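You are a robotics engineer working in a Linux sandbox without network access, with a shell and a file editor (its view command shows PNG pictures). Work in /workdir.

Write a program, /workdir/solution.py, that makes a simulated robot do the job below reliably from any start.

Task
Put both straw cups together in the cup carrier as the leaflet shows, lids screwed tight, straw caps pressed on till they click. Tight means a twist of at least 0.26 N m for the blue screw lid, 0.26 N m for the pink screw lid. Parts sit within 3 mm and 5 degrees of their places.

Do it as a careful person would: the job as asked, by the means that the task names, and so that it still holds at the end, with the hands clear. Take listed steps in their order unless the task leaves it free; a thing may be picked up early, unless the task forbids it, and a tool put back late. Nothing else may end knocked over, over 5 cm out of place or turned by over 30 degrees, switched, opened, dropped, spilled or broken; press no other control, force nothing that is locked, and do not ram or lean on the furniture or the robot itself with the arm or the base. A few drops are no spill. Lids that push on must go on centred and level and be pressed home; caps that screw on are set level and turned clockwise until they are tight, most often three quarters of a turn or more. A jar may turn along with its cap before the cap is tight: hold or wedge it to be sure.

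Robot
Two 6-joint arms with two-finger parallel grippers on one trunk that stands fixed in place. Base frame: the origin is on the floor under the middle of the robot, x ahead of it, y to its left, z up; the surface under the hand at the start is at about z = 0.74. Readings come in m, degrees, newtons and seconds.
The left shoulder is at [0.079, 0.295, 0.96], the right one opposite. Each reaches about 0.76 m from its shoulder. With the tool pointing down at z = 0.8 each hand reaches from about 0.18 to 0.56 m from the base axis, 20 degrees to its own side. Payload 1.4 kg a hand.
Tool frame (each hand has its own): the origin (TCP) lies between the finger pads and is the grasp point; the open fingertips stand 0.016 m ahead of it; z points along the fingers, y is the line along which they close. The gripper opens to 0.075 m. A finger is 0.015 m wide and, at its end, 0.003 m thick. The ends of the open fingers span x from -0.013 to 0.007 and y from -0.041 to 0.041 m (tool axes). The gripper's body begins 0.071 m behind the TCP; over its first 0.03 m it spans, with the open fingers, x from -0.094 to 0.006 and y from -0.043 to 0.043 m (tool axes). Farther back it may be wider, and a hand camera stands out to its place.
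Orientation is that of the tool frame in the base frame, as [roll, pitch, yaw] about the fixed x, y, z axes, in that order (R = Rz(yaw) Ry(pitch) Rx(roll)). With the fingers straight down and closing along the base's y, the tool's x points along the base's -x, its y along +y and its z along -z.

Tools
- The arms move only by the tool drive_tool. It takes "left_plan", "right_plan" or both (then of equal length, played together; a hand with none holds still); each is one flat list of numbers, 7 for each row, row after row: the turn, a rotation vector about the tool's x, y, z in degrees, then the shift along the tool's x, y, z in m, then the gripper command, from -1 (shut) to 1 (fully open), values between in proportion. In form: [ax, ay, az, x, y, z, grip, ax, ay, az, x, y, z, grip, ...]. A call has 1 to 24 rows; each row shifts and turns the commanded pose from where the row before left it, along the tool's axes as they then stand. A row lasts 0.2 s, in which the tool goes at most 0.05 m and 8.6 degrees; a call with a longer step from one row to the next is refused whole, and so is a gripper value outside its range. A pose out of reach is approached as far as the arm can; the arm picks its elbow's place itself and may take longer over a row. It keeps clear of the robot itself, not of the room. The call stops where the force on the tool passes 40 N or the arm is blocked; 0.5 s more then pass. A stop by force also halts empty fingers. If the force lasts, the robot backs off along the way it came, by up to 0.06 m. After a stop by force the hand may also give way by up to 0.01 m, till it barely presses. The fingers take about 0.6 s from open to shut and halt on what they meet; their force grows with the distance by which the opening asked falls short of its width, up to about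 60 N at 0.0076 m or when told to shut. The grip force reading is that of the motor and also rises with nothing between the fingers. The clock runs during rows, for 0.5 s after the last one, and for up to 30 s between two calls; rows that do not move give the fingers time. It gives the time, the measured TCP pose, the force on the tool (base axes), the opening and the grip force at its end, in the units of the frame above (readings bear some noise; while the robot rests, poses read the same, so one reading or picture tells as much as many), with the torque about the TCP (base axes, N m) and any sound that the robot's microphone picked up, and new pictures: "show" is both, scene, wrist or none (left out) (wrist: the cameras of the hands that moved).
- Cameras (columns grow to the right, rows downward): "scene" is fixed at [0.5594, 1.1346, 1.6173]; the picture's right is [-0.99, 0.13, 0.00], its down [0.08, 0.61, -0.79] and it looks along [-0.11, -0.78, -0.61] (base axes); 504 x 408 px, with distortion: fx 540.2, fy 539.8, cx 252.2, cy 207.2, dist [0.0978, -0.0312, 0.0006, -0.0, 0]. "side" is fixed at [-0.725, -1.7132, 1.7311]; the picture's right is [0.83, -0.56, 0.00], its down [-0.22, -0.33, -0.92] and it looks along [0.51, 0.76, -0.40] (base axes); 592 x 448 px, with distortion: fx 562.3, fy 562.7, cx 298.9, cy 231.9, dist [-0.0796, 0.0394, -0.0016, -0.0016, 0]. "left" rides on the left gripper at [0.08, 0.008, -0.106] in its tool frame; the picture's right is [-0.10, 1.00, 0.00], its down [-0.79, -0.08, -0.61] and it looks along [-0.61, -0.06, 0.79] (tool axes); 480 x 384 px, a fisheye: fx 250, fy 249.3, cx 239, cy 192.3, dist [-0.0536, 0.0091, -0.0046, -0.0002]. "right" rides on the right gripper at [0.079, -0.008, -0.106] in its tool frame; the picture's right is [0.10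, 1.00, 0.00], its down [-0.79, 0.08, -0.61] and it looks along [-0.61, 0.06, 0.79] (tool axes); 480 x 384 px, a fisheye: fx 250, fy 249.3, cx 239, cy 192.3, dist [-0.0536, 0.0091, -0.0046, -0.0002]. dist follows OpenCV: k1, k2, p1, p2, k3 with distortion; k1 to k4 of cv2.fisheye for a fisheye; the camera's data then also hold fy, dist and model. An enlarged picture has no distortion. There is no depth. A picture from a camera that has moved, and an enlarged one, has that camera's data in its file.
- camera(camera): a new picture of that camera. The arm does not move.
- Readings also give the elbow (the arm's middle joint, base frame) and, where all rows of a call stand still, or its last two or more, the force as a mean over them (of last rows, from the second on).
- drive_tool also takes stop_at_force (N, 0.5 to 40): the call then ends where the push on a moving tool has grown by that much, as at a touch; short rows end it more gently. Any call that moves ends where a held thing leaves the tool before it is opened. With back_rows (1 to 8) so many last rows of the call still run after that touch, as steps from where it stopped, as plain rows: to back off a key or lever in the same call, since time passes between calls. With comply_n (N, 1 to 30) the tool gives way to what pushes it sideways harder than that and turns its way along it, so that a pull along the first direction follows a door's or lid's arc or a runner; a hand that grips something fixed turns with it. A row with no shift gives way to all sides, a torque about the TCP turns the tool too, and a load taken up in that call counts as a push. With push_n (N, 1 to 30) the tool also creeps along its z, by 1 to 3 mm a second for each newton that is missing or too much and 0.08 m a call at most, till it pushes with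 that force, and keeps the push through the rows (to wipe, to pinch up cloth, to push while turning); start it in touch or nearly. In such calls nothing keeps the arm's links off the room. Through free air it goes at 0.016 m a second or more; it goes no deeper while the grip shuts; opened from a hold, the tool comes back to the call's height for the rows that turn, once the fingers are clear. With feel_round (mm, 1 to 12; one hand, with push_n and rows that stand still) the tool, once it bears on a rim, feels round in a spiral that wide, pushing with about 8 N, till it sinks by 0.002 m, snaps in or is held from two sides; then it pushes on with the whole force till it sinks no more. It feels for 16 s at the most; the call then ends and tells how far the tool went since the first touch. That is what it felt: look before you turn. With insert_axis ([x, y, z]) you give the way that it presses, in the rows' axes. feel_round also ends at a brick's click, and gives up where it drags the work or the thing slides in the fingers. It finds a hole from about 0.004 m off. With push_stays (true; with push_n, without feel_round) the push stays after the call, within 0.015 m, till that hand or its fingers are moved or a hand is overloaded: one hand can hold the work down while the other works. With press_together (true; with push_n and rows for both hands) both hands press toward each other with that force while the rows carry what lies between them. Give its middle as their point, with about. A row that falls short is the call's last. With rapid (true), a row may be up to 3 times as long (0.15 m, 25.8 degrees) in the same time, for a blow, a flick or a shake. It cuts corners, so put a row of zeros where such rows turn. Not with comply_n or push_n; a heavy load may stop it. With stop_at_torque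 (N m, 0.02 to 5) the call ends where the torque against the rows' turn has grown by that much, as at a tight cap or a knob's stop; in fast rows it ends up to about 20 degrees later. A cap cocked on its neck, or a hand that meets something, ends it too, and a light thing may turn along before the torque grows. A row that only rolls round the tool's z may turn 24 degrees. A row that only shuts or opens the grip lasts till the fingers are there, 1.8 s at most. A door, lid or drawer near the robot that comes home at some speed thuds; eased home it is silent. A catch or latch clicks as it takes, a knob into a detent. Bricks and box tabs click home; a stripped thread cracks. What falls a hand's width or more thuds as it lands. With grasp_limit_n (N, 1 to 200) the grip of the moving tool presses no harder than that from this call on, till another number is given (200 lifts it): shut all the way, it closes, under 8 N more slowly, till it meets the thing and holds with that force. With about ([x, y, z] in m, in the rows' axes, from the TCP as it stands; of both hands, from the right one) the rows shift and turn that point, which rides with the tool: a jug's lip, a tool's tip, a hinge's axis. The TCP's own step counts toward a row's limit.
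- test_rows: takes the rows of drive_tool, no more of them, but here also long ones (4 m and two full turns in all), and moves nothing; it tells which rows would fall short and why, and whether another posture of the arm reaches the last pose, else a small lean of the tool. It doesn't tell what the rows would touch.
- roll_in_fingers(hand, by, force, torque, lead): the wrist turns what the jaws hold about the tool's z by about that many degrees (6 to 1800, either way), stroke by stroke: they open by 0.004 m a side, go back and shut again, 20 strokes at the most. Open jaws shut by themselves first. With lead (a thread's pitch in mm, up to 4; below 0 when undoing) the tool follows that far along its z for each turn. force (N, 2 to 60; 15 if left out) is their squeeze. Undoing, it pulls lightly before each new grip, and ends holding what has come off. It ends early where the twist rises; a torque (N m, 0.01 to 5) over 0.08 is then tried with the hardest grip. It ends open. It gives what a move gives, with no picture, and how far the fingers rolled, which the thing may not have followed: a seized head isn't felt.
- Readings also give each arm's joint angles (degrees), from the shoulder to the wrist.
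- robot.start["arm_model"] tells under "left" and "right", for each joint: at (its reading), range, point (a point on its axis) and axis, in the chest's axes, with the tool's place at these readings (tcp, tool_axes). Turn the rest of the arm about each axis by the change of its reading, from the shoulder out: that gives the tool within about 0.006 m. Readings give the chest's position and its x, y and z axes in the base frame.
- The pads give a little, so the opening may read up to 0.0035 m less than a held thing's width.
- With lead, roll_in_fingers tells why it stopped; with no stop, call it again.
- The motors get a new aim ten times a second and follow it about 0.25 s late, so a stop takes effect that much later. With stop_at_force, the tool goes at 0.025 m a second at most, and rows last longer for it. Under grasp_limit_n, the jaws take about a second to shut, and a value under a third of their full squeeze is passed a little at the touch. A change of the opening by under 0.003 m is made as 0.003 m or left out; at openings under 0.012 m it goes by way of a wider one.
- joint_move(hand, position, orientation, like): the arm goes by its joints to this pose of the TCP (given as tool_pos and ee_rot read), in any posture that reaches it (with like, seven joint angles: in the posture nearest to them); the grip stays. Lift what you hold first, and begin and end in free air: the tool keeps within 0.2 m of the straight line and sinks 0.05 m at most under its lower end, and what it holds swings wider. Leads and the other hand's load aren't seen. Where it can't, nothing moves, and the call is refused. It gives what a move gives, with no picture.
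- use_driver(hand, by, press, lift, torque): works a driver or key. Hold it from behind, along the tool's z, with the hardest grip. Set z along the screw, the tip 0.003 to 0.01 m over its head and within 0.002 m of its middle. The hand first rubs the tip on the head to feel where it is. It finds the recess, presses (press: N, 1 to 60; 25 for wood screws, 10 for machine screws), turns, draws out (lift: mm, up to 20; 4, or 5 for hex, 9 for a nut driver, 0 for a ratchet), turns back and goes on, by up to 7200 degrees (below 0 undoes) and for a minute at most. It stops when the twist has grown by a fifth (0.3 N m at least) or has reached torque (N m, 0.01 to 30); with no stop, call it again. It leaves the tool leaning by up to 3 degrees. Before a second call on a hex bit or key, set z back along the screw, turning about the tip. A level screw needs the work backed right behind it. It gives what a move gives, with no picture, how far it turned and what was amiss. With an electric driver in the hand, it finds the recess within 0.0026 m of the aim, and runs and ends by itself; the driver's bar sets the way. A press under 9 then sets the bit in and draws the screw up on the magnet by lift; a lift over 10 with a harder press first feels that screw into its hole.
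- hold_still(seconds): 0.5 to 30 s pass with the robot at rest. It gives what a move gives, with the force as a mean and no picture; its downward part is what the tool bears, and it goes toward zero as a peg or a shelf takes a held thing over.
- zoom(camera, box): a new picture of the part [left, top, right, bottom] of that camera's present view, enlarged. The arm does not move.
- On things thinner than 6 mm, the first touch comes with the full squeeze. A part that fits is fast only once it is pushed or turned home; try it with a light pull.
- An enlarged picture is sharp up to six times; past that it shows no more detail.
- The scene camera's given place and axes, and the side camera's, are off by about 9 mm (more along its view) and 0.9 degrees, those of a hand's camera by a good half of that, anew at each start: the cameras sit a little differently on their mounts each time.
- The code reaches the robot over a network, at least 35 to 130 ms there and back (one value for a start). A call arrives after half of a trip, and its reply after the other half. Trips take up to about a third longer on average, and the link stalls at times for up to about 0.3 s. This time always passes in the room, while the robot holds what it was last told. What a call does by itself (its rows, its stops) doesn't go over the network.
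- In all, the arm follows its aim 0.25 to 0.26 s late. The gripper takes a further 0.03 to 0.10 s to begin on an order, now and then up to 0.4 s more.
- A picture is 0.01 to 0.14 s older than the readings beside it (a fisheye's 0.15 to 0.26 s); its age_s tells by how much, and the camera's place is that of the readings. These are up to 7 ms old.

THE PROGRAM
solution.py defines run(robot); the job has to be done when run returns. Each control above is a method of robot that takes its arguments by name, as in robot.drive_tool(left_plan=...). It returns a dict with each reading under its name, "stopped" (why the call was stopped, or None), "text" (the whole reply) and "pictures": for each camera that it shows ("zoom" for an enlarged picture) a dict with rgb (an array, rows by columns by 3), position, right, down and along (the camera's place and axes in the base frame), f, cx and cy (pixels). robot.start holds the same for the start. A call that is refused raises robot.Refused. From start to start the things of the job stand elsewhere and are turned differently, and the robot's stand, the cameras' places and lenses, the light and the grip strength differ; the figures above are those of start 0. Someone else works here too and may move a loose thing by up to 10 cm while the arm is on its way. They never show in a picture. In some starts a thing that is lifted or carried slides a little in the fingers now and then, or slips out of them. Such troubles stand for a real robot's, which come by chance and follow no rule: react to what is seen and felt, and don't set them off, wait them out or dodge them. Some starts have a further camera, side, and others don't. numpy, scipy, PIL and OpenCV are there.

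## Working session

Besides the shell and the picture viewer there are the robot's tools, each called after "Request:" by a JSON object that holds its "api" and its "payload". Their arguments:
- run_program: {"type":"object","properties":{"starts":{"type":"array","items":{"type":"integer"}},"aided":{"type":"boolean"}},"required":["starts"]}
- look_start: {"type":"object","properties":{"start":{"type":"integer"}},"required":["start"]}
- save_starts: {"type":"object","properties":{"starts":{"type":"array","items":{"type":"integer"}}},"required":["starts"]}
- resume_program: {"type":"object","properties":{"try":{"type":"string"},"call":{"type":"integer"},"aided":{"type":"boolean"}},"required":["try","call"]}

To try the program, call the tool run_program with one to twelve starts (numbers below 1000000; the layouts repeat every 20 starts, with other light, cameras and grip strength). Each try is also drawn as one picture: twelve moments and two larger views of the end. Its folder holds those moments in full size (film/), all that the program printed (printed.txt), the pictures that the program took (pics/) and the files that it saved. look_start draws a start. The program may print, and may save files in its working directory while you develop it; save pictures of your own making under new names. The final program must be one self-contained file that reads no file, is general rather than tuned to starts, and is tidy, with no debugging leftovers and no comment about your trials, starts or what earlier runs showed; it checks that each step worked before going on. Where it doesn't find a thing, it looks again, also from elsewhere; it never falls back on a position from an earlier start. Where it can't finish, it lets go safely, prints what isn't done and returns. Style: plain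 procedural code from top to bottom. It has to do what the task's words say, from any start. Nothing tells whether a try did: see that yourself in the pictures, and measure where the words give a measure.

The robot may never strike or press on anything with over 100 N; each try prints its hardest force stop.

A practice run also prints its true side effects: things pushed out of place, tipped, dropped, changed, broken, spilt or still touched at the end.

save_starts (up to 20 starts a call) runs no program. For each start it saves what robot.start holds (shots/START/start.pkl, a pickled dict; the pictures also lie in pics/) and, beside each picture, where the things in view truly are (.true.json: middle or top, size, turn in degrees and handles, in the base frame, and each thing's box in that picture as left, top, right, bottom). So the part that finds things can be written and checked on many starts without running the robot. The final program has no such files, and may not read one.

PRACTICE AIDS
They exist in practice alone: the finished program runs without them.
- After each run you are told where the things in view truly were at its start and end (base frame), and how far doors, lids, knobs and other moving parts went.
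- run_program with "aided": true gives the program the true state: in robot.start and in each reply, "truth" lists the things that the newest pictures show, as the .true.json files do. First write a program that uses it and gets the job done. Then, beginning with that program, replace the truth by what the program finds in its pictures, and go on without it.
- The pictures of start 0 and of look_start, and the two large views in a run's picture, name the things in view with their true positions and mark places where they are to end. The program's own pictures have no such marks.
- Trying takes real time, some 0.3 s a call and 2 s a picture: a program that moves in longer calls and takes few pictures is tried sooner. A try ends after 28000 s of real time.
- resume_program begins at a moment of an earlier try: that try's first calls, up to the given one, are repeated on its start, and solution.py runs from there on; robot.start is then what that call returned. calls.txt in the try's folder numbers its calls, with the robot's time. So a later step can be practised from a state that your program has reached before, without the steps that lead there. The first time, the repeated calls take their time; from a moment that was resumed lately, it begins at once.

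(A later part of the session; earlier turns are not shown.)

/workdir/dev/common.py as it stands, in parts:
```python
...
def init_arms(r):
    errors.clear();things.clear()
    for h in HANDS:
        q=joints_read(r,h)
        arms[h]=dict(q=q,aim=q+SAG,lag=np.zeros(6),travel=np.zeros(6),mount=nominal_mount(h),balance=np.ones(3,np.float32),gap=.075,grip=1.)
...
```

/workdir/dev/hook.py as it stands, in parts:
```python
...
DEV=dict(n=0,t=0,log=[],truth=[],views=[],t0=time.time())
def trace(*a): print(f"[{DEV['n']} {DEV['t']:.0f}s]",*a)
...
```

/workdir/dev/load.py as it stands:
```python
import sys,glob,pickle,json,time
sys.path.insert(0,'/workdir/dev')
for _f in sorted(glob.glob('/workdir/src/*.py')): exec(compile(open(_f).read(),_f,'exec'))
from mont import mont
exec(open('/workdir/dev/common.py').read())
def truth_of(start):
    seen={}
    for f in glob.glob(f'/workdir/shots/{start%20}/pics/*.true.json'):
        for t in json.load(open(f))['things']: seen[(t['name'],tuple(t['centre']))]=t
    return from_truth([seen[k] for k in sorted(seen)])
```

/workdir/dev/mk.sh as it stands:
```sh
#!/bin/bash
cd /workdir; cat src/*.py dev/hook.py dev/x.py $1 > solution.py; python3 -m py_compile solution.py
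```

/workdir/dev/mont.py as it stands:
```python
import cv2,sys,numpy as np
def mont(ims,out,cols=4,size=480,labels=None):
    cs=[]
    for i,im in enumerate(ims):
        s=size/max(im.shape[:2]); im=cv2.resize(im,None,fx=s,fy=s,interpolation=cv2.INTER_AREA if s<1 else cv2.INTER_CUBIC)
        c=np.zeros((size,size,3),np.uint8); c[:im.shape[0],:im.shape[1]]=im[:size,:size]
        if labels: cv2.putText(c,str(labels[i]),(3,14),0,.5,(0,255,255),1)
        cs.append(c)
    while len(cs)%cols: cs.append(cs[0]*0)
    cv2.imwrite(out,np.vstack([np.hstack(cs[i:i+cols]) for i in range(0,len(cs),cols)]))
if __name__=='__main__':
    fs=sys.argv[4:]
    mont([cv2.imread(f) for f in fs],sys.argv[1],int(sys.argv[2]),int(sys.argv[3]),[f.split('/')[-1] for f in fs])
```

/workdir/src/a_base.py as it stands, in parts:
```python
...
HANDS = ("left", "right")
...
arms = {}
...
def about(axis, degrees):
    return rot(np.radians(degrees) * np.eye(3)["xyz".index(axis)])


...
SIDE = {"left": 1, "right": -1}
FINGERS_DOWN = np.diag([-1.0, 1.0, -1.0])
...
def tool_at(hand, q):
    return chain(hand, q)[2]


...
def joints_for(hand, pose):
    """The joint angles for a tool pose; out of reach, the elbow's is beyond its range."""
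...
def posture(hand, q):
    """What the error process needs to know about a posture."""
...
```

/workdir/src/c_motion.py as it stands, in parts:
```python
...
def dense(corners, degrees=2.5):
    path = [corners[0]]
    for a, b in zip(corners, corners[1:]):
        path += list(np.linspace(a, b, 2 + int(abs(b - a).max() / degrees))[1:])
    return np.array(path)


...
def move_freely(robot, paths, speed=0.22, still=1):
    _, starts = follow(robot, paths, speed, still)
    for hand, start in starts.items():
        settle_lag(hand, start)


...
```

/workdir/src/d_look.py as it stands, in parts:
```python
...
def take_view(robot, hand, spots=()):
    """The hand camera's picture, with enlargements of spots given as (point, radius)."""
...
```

```bash
cd /workdir && ls runs/ runs/*start0* | head -80; ls shots/0 shots/0/pics; head -45 all.txt; cat dev/e2.py
```

```text
runs/:
002_start5
003_start5
004_start5
005_start0
005_start1
005_start2
006_start5
007_start5
008_start5
009_start5
010_start5
011_start5
012_start5
013_start5
014_start3
014_start4

runs/005_start0:
calls.txt
film
film.png
log.pkl
pics
printed.txt
solution.py
shots/0:
pics
start.pkl

shots/0/pics:
000_left.json
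000_left.png
000_left.true.json
000_right.json
000_right.png
000_right.true.json
000_scene.json
000_scene.png
000_scene.true.json
000_side.json
000_side.png
000_side.true.json
== 0 ['scene', 'right', 'left', 'side'] [0.3234, 0.2204, 0.9775] [0.2918, -0.4177, 1.0005] [0.0001, 0.0, 0.96] [0.5594 1.1346 1.6173] (408, 504, 3)
   blue bumper [0.427, 0.312, 0.756] [0.059, 0.059, 0.032] 15.0 0 [0.74, 0.772] {}
   blue cup [0.524, 0.31, 0.787] [0.052, 0.052, 0.094] -95.0 0 [0.74, 0.834] {}
   blue screw lid [0.594, 0.437, 0.755] [0.057, 0.057, 0.03] -153.0 0 [0.74, 0.77] {}
   blue straw [0.591, 0.023, 0.81] [0.014, 0.014, 0.13] 10.0 0 [0.745, 0.875] {}
   blue straw cap [0.314, 0.149, 0.749] [0.018, 0.018, 0.024] 17.0 89 [0.74, 0.758] {}
   cup carrier [0.38, -0.088, 0.748] [0.2, 0.098, 0.017] 172.0 0 [0.74, 0.757] {}
   fruit basket [0.548, -0.292, 0.779] [0.046, 0.046, 0.079] -79.0 0 [0.74, 0.819] {}
   fruit basket [0.603, 0.244, 0.779] [0.046, 0.046, 0.079] -90.0 0 [0.74, 0.819] {}
   pink bumper [0.591, -0.183, 0.756] [0.059, 0.059, 0.032] -31.0 0 [0.74, 0.772] {}
   pink cup [0.488, 0.089, 0.787] [0.052, 0.052, 0.094] -71.0 0 [0.74, 0.834] {}
   pink screw lid [0.396, -0.393, 0.755] [0.057, 0.057, 0.03] -80.0 0 [0.74, 0.77] {}
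   pink straw [0.601, -0.037, 0.81] [0.014, 0.014, 0.13] 10.0 0 [0.745, 0.875] {}
   pink straw cap [0.412, 0.016, 0.749] [0.018, 0.018, 0.024] -76.0 89 [0.74, 0.758] {}
   straw stand [0.596, -0.007, 0.76] [0.12, 0.06, 0.04] -80.0 0 [0.74, 0.78] {}
== 1 ['scene', 'right', 'left', 'side'] [0.3005, 0.151, 1.001] [0.3012, -0.1387, 0.9603] [-0.0001, -0.0001, 0.96] [ 0.7932 -0.6166  1.3911] (408, 504, 3)
   blue bumper [0.489, 0.303, 0.756] [0.059, 0.059, 0.032] 67.0 0 [0.74, 0.772] {}
   blue cup [0.38, 0.373, 0.787] [0.052, 0.052, 0.094] 87.0 0 [0.74, 0.834] {}
   blue screw lid [0.631, 0.143, 0.755] [0.057, 0.057, 0.03] -156.0 0 [0.74, 0.77] {}
   blue straw [0.599, 0.028, 0.81] [0.014, 0.014, 0.13] 9.0 0 [0.745, 0.875] {}
   blue straw cap [0.531, 0.44, 0.749] [0.018, 0.018, 0.024] 55.0 89 [0.74, 0.758] {}
   cup carrier [0.406, 0.04, 0.748] [0.2, 0.098, 0.017] -17.0 0 [0.74, 0.757] {}
   fruit basket [0.535, 0.192, 0.779] [0.046, 0.046, 0.079] 84.0 0 [0.74, 0.819] {}
   fruit basket [0.606, -0.324, 0.779] [0.046, 0.046, 0.079] 139.0 0 [0.74, 0.819] {}
   pink bumper [0.607, -0.158, 0.756] [0.059, 0.059, 0.032] -136.0 0 [0.74, 0.772] {}
   pink cup [0.486, -0.137, 0.787] [0.052, 0.052, 0.094] 23.0 0 [0.74, 0.834] {}
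   pink screw lid [0.294, -0.274, 0.755] [0.057, 0.057, 0.03] -70.0 0 [0.74, 0.77] {}
   pink straw [0.608, -0.032, 0.81] [0.014, 0.014, 0.13] 9.0 0 [0.745, 0.875] {}
   pink straw cap [0.446, -0.283, 0.749] [0.018, 0.018, 0.024] 45.0 89 [0.74, 0.758] {}
   straw stand [0.603, -0.002, 0.76] [0.12, 0.06, 0.04] -81.0 0 [0.74, 0.78] {}
== 2 ['scene', 'right', 'left', 'side'] [0.2745, 0.0232, 0.9598] [0.2184, -0.5025, 1.0105] [-0.0002, 0.0, 0.9598] [0.263  0.6485 1.3506] (408, 504, 3)
   blue bumper [0.259, -0.053, 0.756] [0.059, 0.059, 0.032] 142.0 0 [0.74, 0.772] {}
   blue cup [0.567, -0.008, 0.787] [0.052, 0.052, 0.094] -79.0 0 [0.74, 0.834] {}
   blue screw lid [0.412, 0.166, 0.755] [0.057, 0.057, 0.03] -122.0 0 [0.74, 0.77] {}
   blue straw [0.612, -0.106, 0.81] [0.014, 0.014, 0.13] 3.0 0 [0.745, 0.875] {}
   blue straw cap [0.601, 0.249, 0.749] [0.018, 0.018, 0.024] -159.0 89 [0.74, 0.758] {}
   cup carrier [0.424, -0.114, 0.748] [0.2, 0.098, 0.017] -2.0 0 [0.74, 0.757] {}
   fruit basket [0.404, 0.004, 0.779] [0.046, 0.046, 0.079] -142.0 0 [0.74, 0.819] {}
   fruit basket [0.666, -0.36, 0.779] [0.046, 0.046, 0.079] -141.0 0 [0.74, 0.819] {}
   pink bumper [0.454, -0.239, 0.756] [0.059, 0.059, 0.032] -73.0 0 [0.74, 0.772] {}
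   pink cup [0.433, -0.333, 0.787] [0.052, 0.052, 0.094] 56.0 0 [0.74, 0.834] {}
   pink screw lid [0.575, -0.327, 0.755] [0.057, 0.057, 0.03] -104.0 0 [0.74, 0.77] {}
   pink straw [0.615, -0.166, 0.81] [0.014, 0.014, 0.13] 3.0 0 [0.745, 0.875] {}
   pink straw cap [0.524, -0.215, 0.749] [0.018, 0.018, 0.024] -100.0 89 [0.74, 0.758] {}
   straw stand [0.614, -0.136, 0.76] [0.12, 0.06, 0.04] -87.0 0 [0.74, 0.78] {}
def run(robot):
    r=robot.start
    cmd={h:pose(r,h) for h in SIDE}
    log=[]
    last={}
    def go(h,p1,R1,g=1,**kw):
        t=time.time()
        p,R=cmd[h]; p1=np.array(p1)
        rows=rows_to(p,R,p1,R1,g)+[[0]*6+[g]]
        r=robot.drive_tool(**{h+'_plan':flat(rows)},show='wrist',**kw)
        cmd[h]=p1,R1
        pm,Rm=pose(r,h)
        print('t',r['time_s'],'cmd',p1,'err',(pm-p1)*1000,np.degrees(Ro.from_matrix(Rm@R1.T).as_rotvec()),r['stopped'],'%.1f'%(time.time()-t))
        log.append(r); last[h]=r['pictures'][h]
        return r
    def zoom(h,P,rad,name):
        pic=last[h]; uv=proj(pic,P)[0]; s=250*rad/np.linalg.norm(P-pic['position'])
        box=[max(0,uv[0]-s),max(0,uv[1]-s),min(480,uv[0]+s),min(384,uv[1]+s)]
        try:
            z=robot.zoom(camera=h,box=[int(b) for b in box]); z['name']=name; z['box']=box; log.append(z); print(name,box,z['text'])
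        except robot.Refused as e: print(name,e)
    h='right'
    go(h,[.33,-.33,.92],tool(0,0))
    zoom(h,[.32,-.282,.755],.055,'lid'); zoom(h,[.351,-.365,.779],.065,'basket'); zoom(h,[.392,-.474,.756],.055,'bumper')
    go(h,[.41,-.36,.90],tool(0,0))
    zoom(h,[.351,-.365,.779],.06,'basket'); zoom(h,[.32,-.282,.755],.055,'lid')
    go(h,[.42,-.46,.86],tool(-20,0))
    zoom(h,[.392,-.474,.756],.055,'bumper');zoom(h,[.494,-.336,.787],.075,'cup')
    go(h,[.46,-.40,.92],tool(-20,10))
    go(h,[.53,-.34,.90],tool(0,25))
    zoom(h,[.494,-.336,.787],.075,'cup'); zoom(h,[.569,-.237,.85],.04,'straw')
    go(h,[.56,-.335,.90],tool(0,25))
    zoom(h,[.494,-.336,.787],.07,'cup'); zoom(h,[.569,-.237,.85],.04,'straw');zoom(h,[.569,-.237,.81],.09,'straw')
    go(h,[.50,-.25,.94],tool(15,25))
    go(h,[.50,-.18,.87],tool(15,20))
    zoom(h,[.452,-.19,.75],.06,'pocket');zoom(h,[.452,-.14,.75],.13,'carrier');zoom(h,[.555,-.178,.81],.08,'straw');zoom(h,[.594,-.058,.749],.03,'cap')
    go(h,[.47,-.10,.90],tool(25,20))
    go(h,[.56,-.07,.83],tool(25,35))
    zoom(h,[.594,-.058,.749],.03,'cap');zoom(h,[.555,-.178,.86],.035,'straw')
    go(h,[.42,-.15,.9],tool(20,0))
    for g in (1,0,-1):
        go(h,*cmd[h],g=g)
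        go(h,*cmd[h],g=g)
        z=robot.zoom(camera=h,box=[140,120,340,320]); z['name']='fingers';log.append(z)
    r=robot.camera(camera='scene');log.append(r)
    p=pose(log[-3],h)[0]
    for c in ('scene','side'):
        uv=proj(robot.start['pictures'][c],p+[0,0,.06])[0]
        z=robot.zoom(camera=c,box=[int(x) for x in [uv[0]-75,uv[1]-65,uv[0]+75,uv[1]+55]]);z['name']='hand';log.append(z)
    pickle.dump(log,open('log.pkl','wb'))
```

View /workdir/start0/pics/000_scene.png

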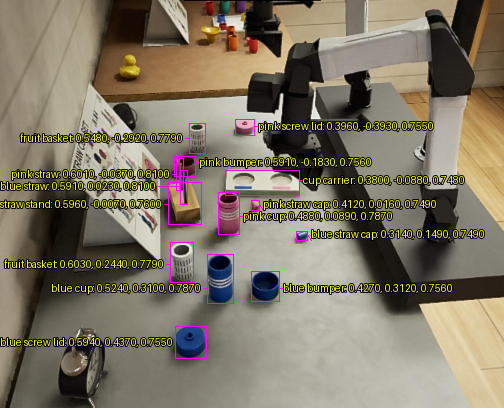

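```bash
cd /workdir && cat > dev/e12.py <<'EOF'
SURVEY = [(0.31, 0.38, 0.975, 0, 0), (0.49, 0.38, 0.995, 15, 0), (0.49, 0.13, 0.995, 15, 0), (0.31, 0.13, 0.975, 0, 0)]
def survey_pose(hand, x, y, z, tip, turn):
    return np.array([x, y * SIDE[hand], z]), about("z", turn * SIDE[hand]) @ about("y", -tip) @ FINGERS_DOWN
@guarded
def run(robot):
    init_arms(robot.start); views=[]; seen={}
    def keep(tr):
        for t in tr: seen[(t['name'],tuple(np.round(t['centre'],2)))]=t
    keep(robot.start['truth'])
    for h in HANDS:
        views.append(dict(hand=h,posture=posture(h,arms[h]['q']),read=tool_at(h,arms[h]['q']),gap=.075,raw=[robot.start['pictures'][h]]))
    for stop in SURVEY:
        move_freely(robot,{h:dense([arms[h]['q'],joints_for(h,survey_pose(h,*stop))]) for h in HANDS},still=2)
        for h in HANDS:
            views.append(take_view(robot,h)); keep(DEV['truth']); trace(h,arms[h]['q'])
    pickle.dump(dict(views=views,arms=arms,truth=list(seen.values()),start={k:v for k,v in robot.start.items()}),open('survey.pkl','wb'))
EOF
dev/mk.sh dev/e12.py
```

```text
(no output)
```

Request:
{"api": "run_program", "payload": {"starts": [20,21], "aided": true}}

```text
start 20: the program ran to its end; ended at 9 s after 12 calls; force stops 0; side effects: none; picture: runs/015_start20/film.png
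truly, at the start (base frame, m): cup carrier middle [0.38, -0.088, 0.748], turned 172.0 degrees; blue bumper middle [0.427, 0.312, 0.756], turned 15.0 degrees; blue cup middle [0.524, 0.31, 0.787], turned -95.0 degrees; fruit basket middle [0.603, 0.244, 0.779], turned -90.0 degrees; blue straw middle [0.591, 0.023, 0.81], turned 10.0 degrees; pink bumper middle [0.591, -0.183, 0.756], turned -31.0 degrees; pink cup middle [0.488, 0.089, 0.787], turned -71.0 degrees; fruit basket middle [0.548, -0.292, 0.779], turned -79.0 degrees; pink straw middle [0.601, -0.037, 0.81], turned 10.0 degrees; blue screw lid middle [0.594, 0.437, 0.755], turned -153.0 degrees; blue straw cap middle [0.314, 0.149, 0.749], turned 17.0 degrees; pink screw lid middle [0.396, -0.393, 0.755], turned -80.0 degrees; pink straw cap middle [0.412, 0.016, 0.749], turned -76.0 degrees; straw stand middle [0.596, -0.007, 0.76], turned -80.0 degrees
truly, at the end (base frame, m): cup carrier middle [0.38, -0.088, 0.748], turned 172.0 degrees; blue bumper middle [0.427, 0.312, 0.756], turned 15.0 degrees; blue cup middle [0.524, 0.31, 0.787], turned -95.0 degrees; fruit basket middle [0.603, 0.244, 0.779], turned -90.0 degrees; blue straw middle [0.591, 0.023, 0.81], turned 10.0 degrees; pink bumper middle [0.591, -0.183, 0.756], turned -31.0 degrees; pink cup middle [0.488, 0.089, 0.787], turned -71.0 degrees; fruit basket middle [0.548, -0.292, 0.779], turned -79.0 degrees; pink straw middle [0.601, -0.037, 0.81], turned 10.0 degrees; blue screw lid middle [0.594, 0.437, 0.755], turned -153.0 degrees; blue straw cap middle [0.314, 0.149, 0.749], turned 17.0 degrees; pink screw lid middle [0.396, -0.393, 0.755], turned -80.0 degrees; pink straw cap middle [0.412, 0.016, 0.749], turned -76.0 degrees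; straw stand middle [0.596, -0.007, 0.76], turned -80.0 degrees
[2 2s] left [ 15.2    6.76  98.38  74.45   0.41 -14.7 ]
[3 2s] right [-15.22   7.3   98.4   74.83   0.06  15.12]
[5 4s] left [ 10.38  35.92  53.43  77.11  -2.73 -10.77]
[6 4s] right [-10.59  35.39  53.64  75.9    2.65  10.12]
[8 7s] left [-21.71  47.35  32.7   85.36   5.3   20.98]
[9 7s] right [ 21.79  47.99  31.71  86.94  -5.44 -20.98]
[11 9s] left [-29.75  14.39  91.68  75.48   0.26  30.15]
[12 9s] right [ 29.98  14.25  89.85  75.2   -0.17 -29.78]
[12 9s] real 25

start 21: the program ran to its end; ended at 10 s after 12 calls; force stops 0; side effects: none; picture: runs/015_start21/film.png
truly, at the start (base frame, m): cup carrier middle [0.406, 0.04, 0.748], turned -17.0 degrees; blue bumper middle [0.489, 0.303, 0.756], turned 67.0 degrees; blue cup middle [0.38, 0.373, 0.787], turned 87.0 degrees; fruit basket middle [0.535, 0.192, 0.779], turned 84.0 degrees; blue straw middle [0.599, 0.028, 0.81], turned 9.0 degrees; pink bumper middle [0.607, -0.158, 0.756], turned -136.0 degrees; pink cup middle [0.486, -0.137, 0.787], turned 23.0 degrees; fruit basket middle [0.606, -0.324, 0.779], turned 139.0 degrees; pink straw middle [0.608, -0.032, 0.81], turned 9.0 degrees; blue screw lid middle [0.631, 0.143, 0.755], turned -156.0 degrees; blue straw cap middle [0.531, 0.44, 0.749], turned 55.0 degrees; pink screw lid middle [0.294, -0.274, 0.755], turned -70.0 degrees; pink straw cap middle [0.446, -0.283, 0.749], turned 45.0 degrees
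truly, at the end (base frame, m): cup carrier middle [0.406, 0.04, 0.748], turned -17.0 degrees; blue bumper middle [0.489, 0.303, 0.756], turned 67.0 degrees; blue cup middle [0.38, 0.373, 0.787], turned 87.0 degrees; fruit basket middle [0.535, 0.192, 0.779], turned 84.0 degrees; blue straw middle [0.599, 0.028, 0.81], turned 9.0 degrees; pink bumper middle [0.607, -0.158, 0.756], turned -136.0 degrees; pink cup middle [0.486, -0.137, 0.787], turned 23.0 degrees; fruit basket middle [0.606, -0.324, 0.779], turned 139.0 degrees; pink straw middle [0.608, -0.032, 0.81], turned 9.0 degrees; blue screw lid middle [0.631, 0.143, 0.755], turned -156.0 degrees; blue straw cap middle [0.531, 0.44, 0.749], turned 55.0 degrees; pink screw lid middle [0.294, -0.274, 0.755], turned -70.0 degrees; pink straw cap middle [0.446, -0.283, 0.749], turned 45.0 degrees; straw stand middle [0.603, -0.002, 0.76], turned -81.0 degrees
[2 2s] left [ 15.49   7.38  98.63  74.73  -0.01 -15.39]
[3 2s] right [-15.1    7.48  98.32  74.51   0.02  15.3 ]
[5 4s] left [ 10.46  35.43  53.26  76.35  -2.73 -10.1 ]
[6 4s] right [-10.58  36.55  50.55  78.56   2.78   9.96]
[8 7s] left [-21.58  46.78  34.03  84.54   5.12  20.66]
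[9 7s] right [ 21.9   43.44  41.33  81.34  -5.45 -20.65]
[11 10s] left [-30.34  14.67  88.82  77.15   0.09  30.34]
[12 10s] right [ 29.88  14.99  89.99  75.09  -0.31 -30.38]
[12 10s] real 28
```

```bash
cd /workdir && cat > dev/t25.py <<'EOF'
exec(open('/workdir/dev/load.py').read())
d=pickle.load(open(sys.argv[1]+'/survey.pkl','rb'))
ims=[v['raw'][0]['rgb'][::-1,::-1,::-1].copy() for v in d['views'][2:]]
order=[2,4,5,3,0,6,7,1]
cv2.imwrite('v/s.jpg',np.vstack([np.hstack([cv2.resize(ims[i],(400,320),interpolation=cv2.INTER_AREA) for i in order[k:k+4]]) for k in (0,4)]))
EOF
python3 dev/t25.py runs/015_start20
```

```text
(no output)
```

View /workdir/v/s.jpg

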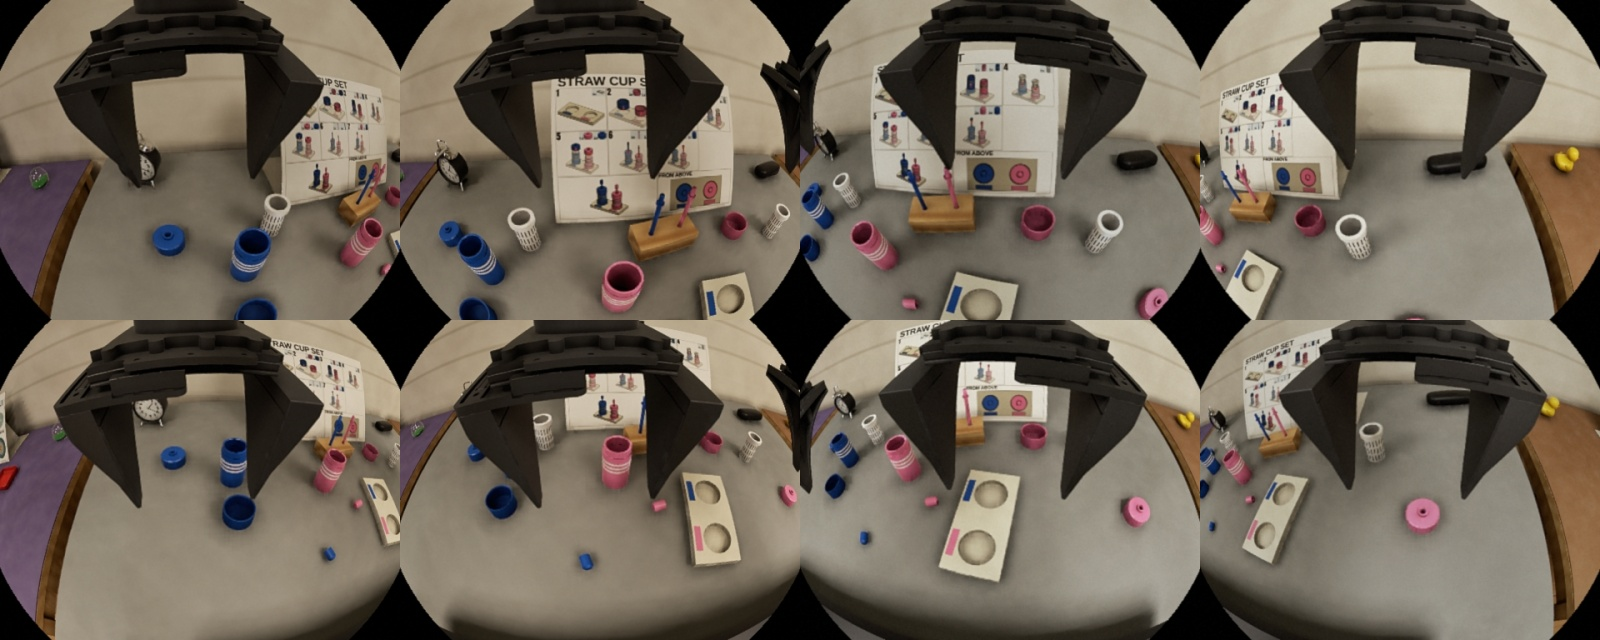

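```bash
cd /workdir && sed -i 's/^SURVEY = .*/SURVEY = [(0.34, 0.39, 0.975, 0, 0), (0.48, 0.37, 0.99, 15, 0), (0.47, 0.14, 0.99, 15, 0), (0.35, 0.13, 0.98, 0, 0), (0.36, 0.17, 0.95, 10, -75)]/' dev/e12.py && dev/mk.sh dev/e12.py && python3 - <<'EOF'
exec(open('/workdir/dev/load.py').read())
exec(open('/workdir/dev/e12.py').read().split('@guarded')[0])
for s in SURVEY: print(joints_for('left',survey_pose('left',*s)))
EOF
```

```text
[ 15.52  14.04  89.91  76.05  -0.   -15.52]
[ 9.47 31.75 60.79 72.66 -2.44 -9.16]
[-21.34  36.52  53.09  76.37   5.41  20.68]
[-26.98  22.99  76.84  80.17  -0.    26.98]
[-25.36  12.37  96.61  64.51  -7.6  -49.21]
```

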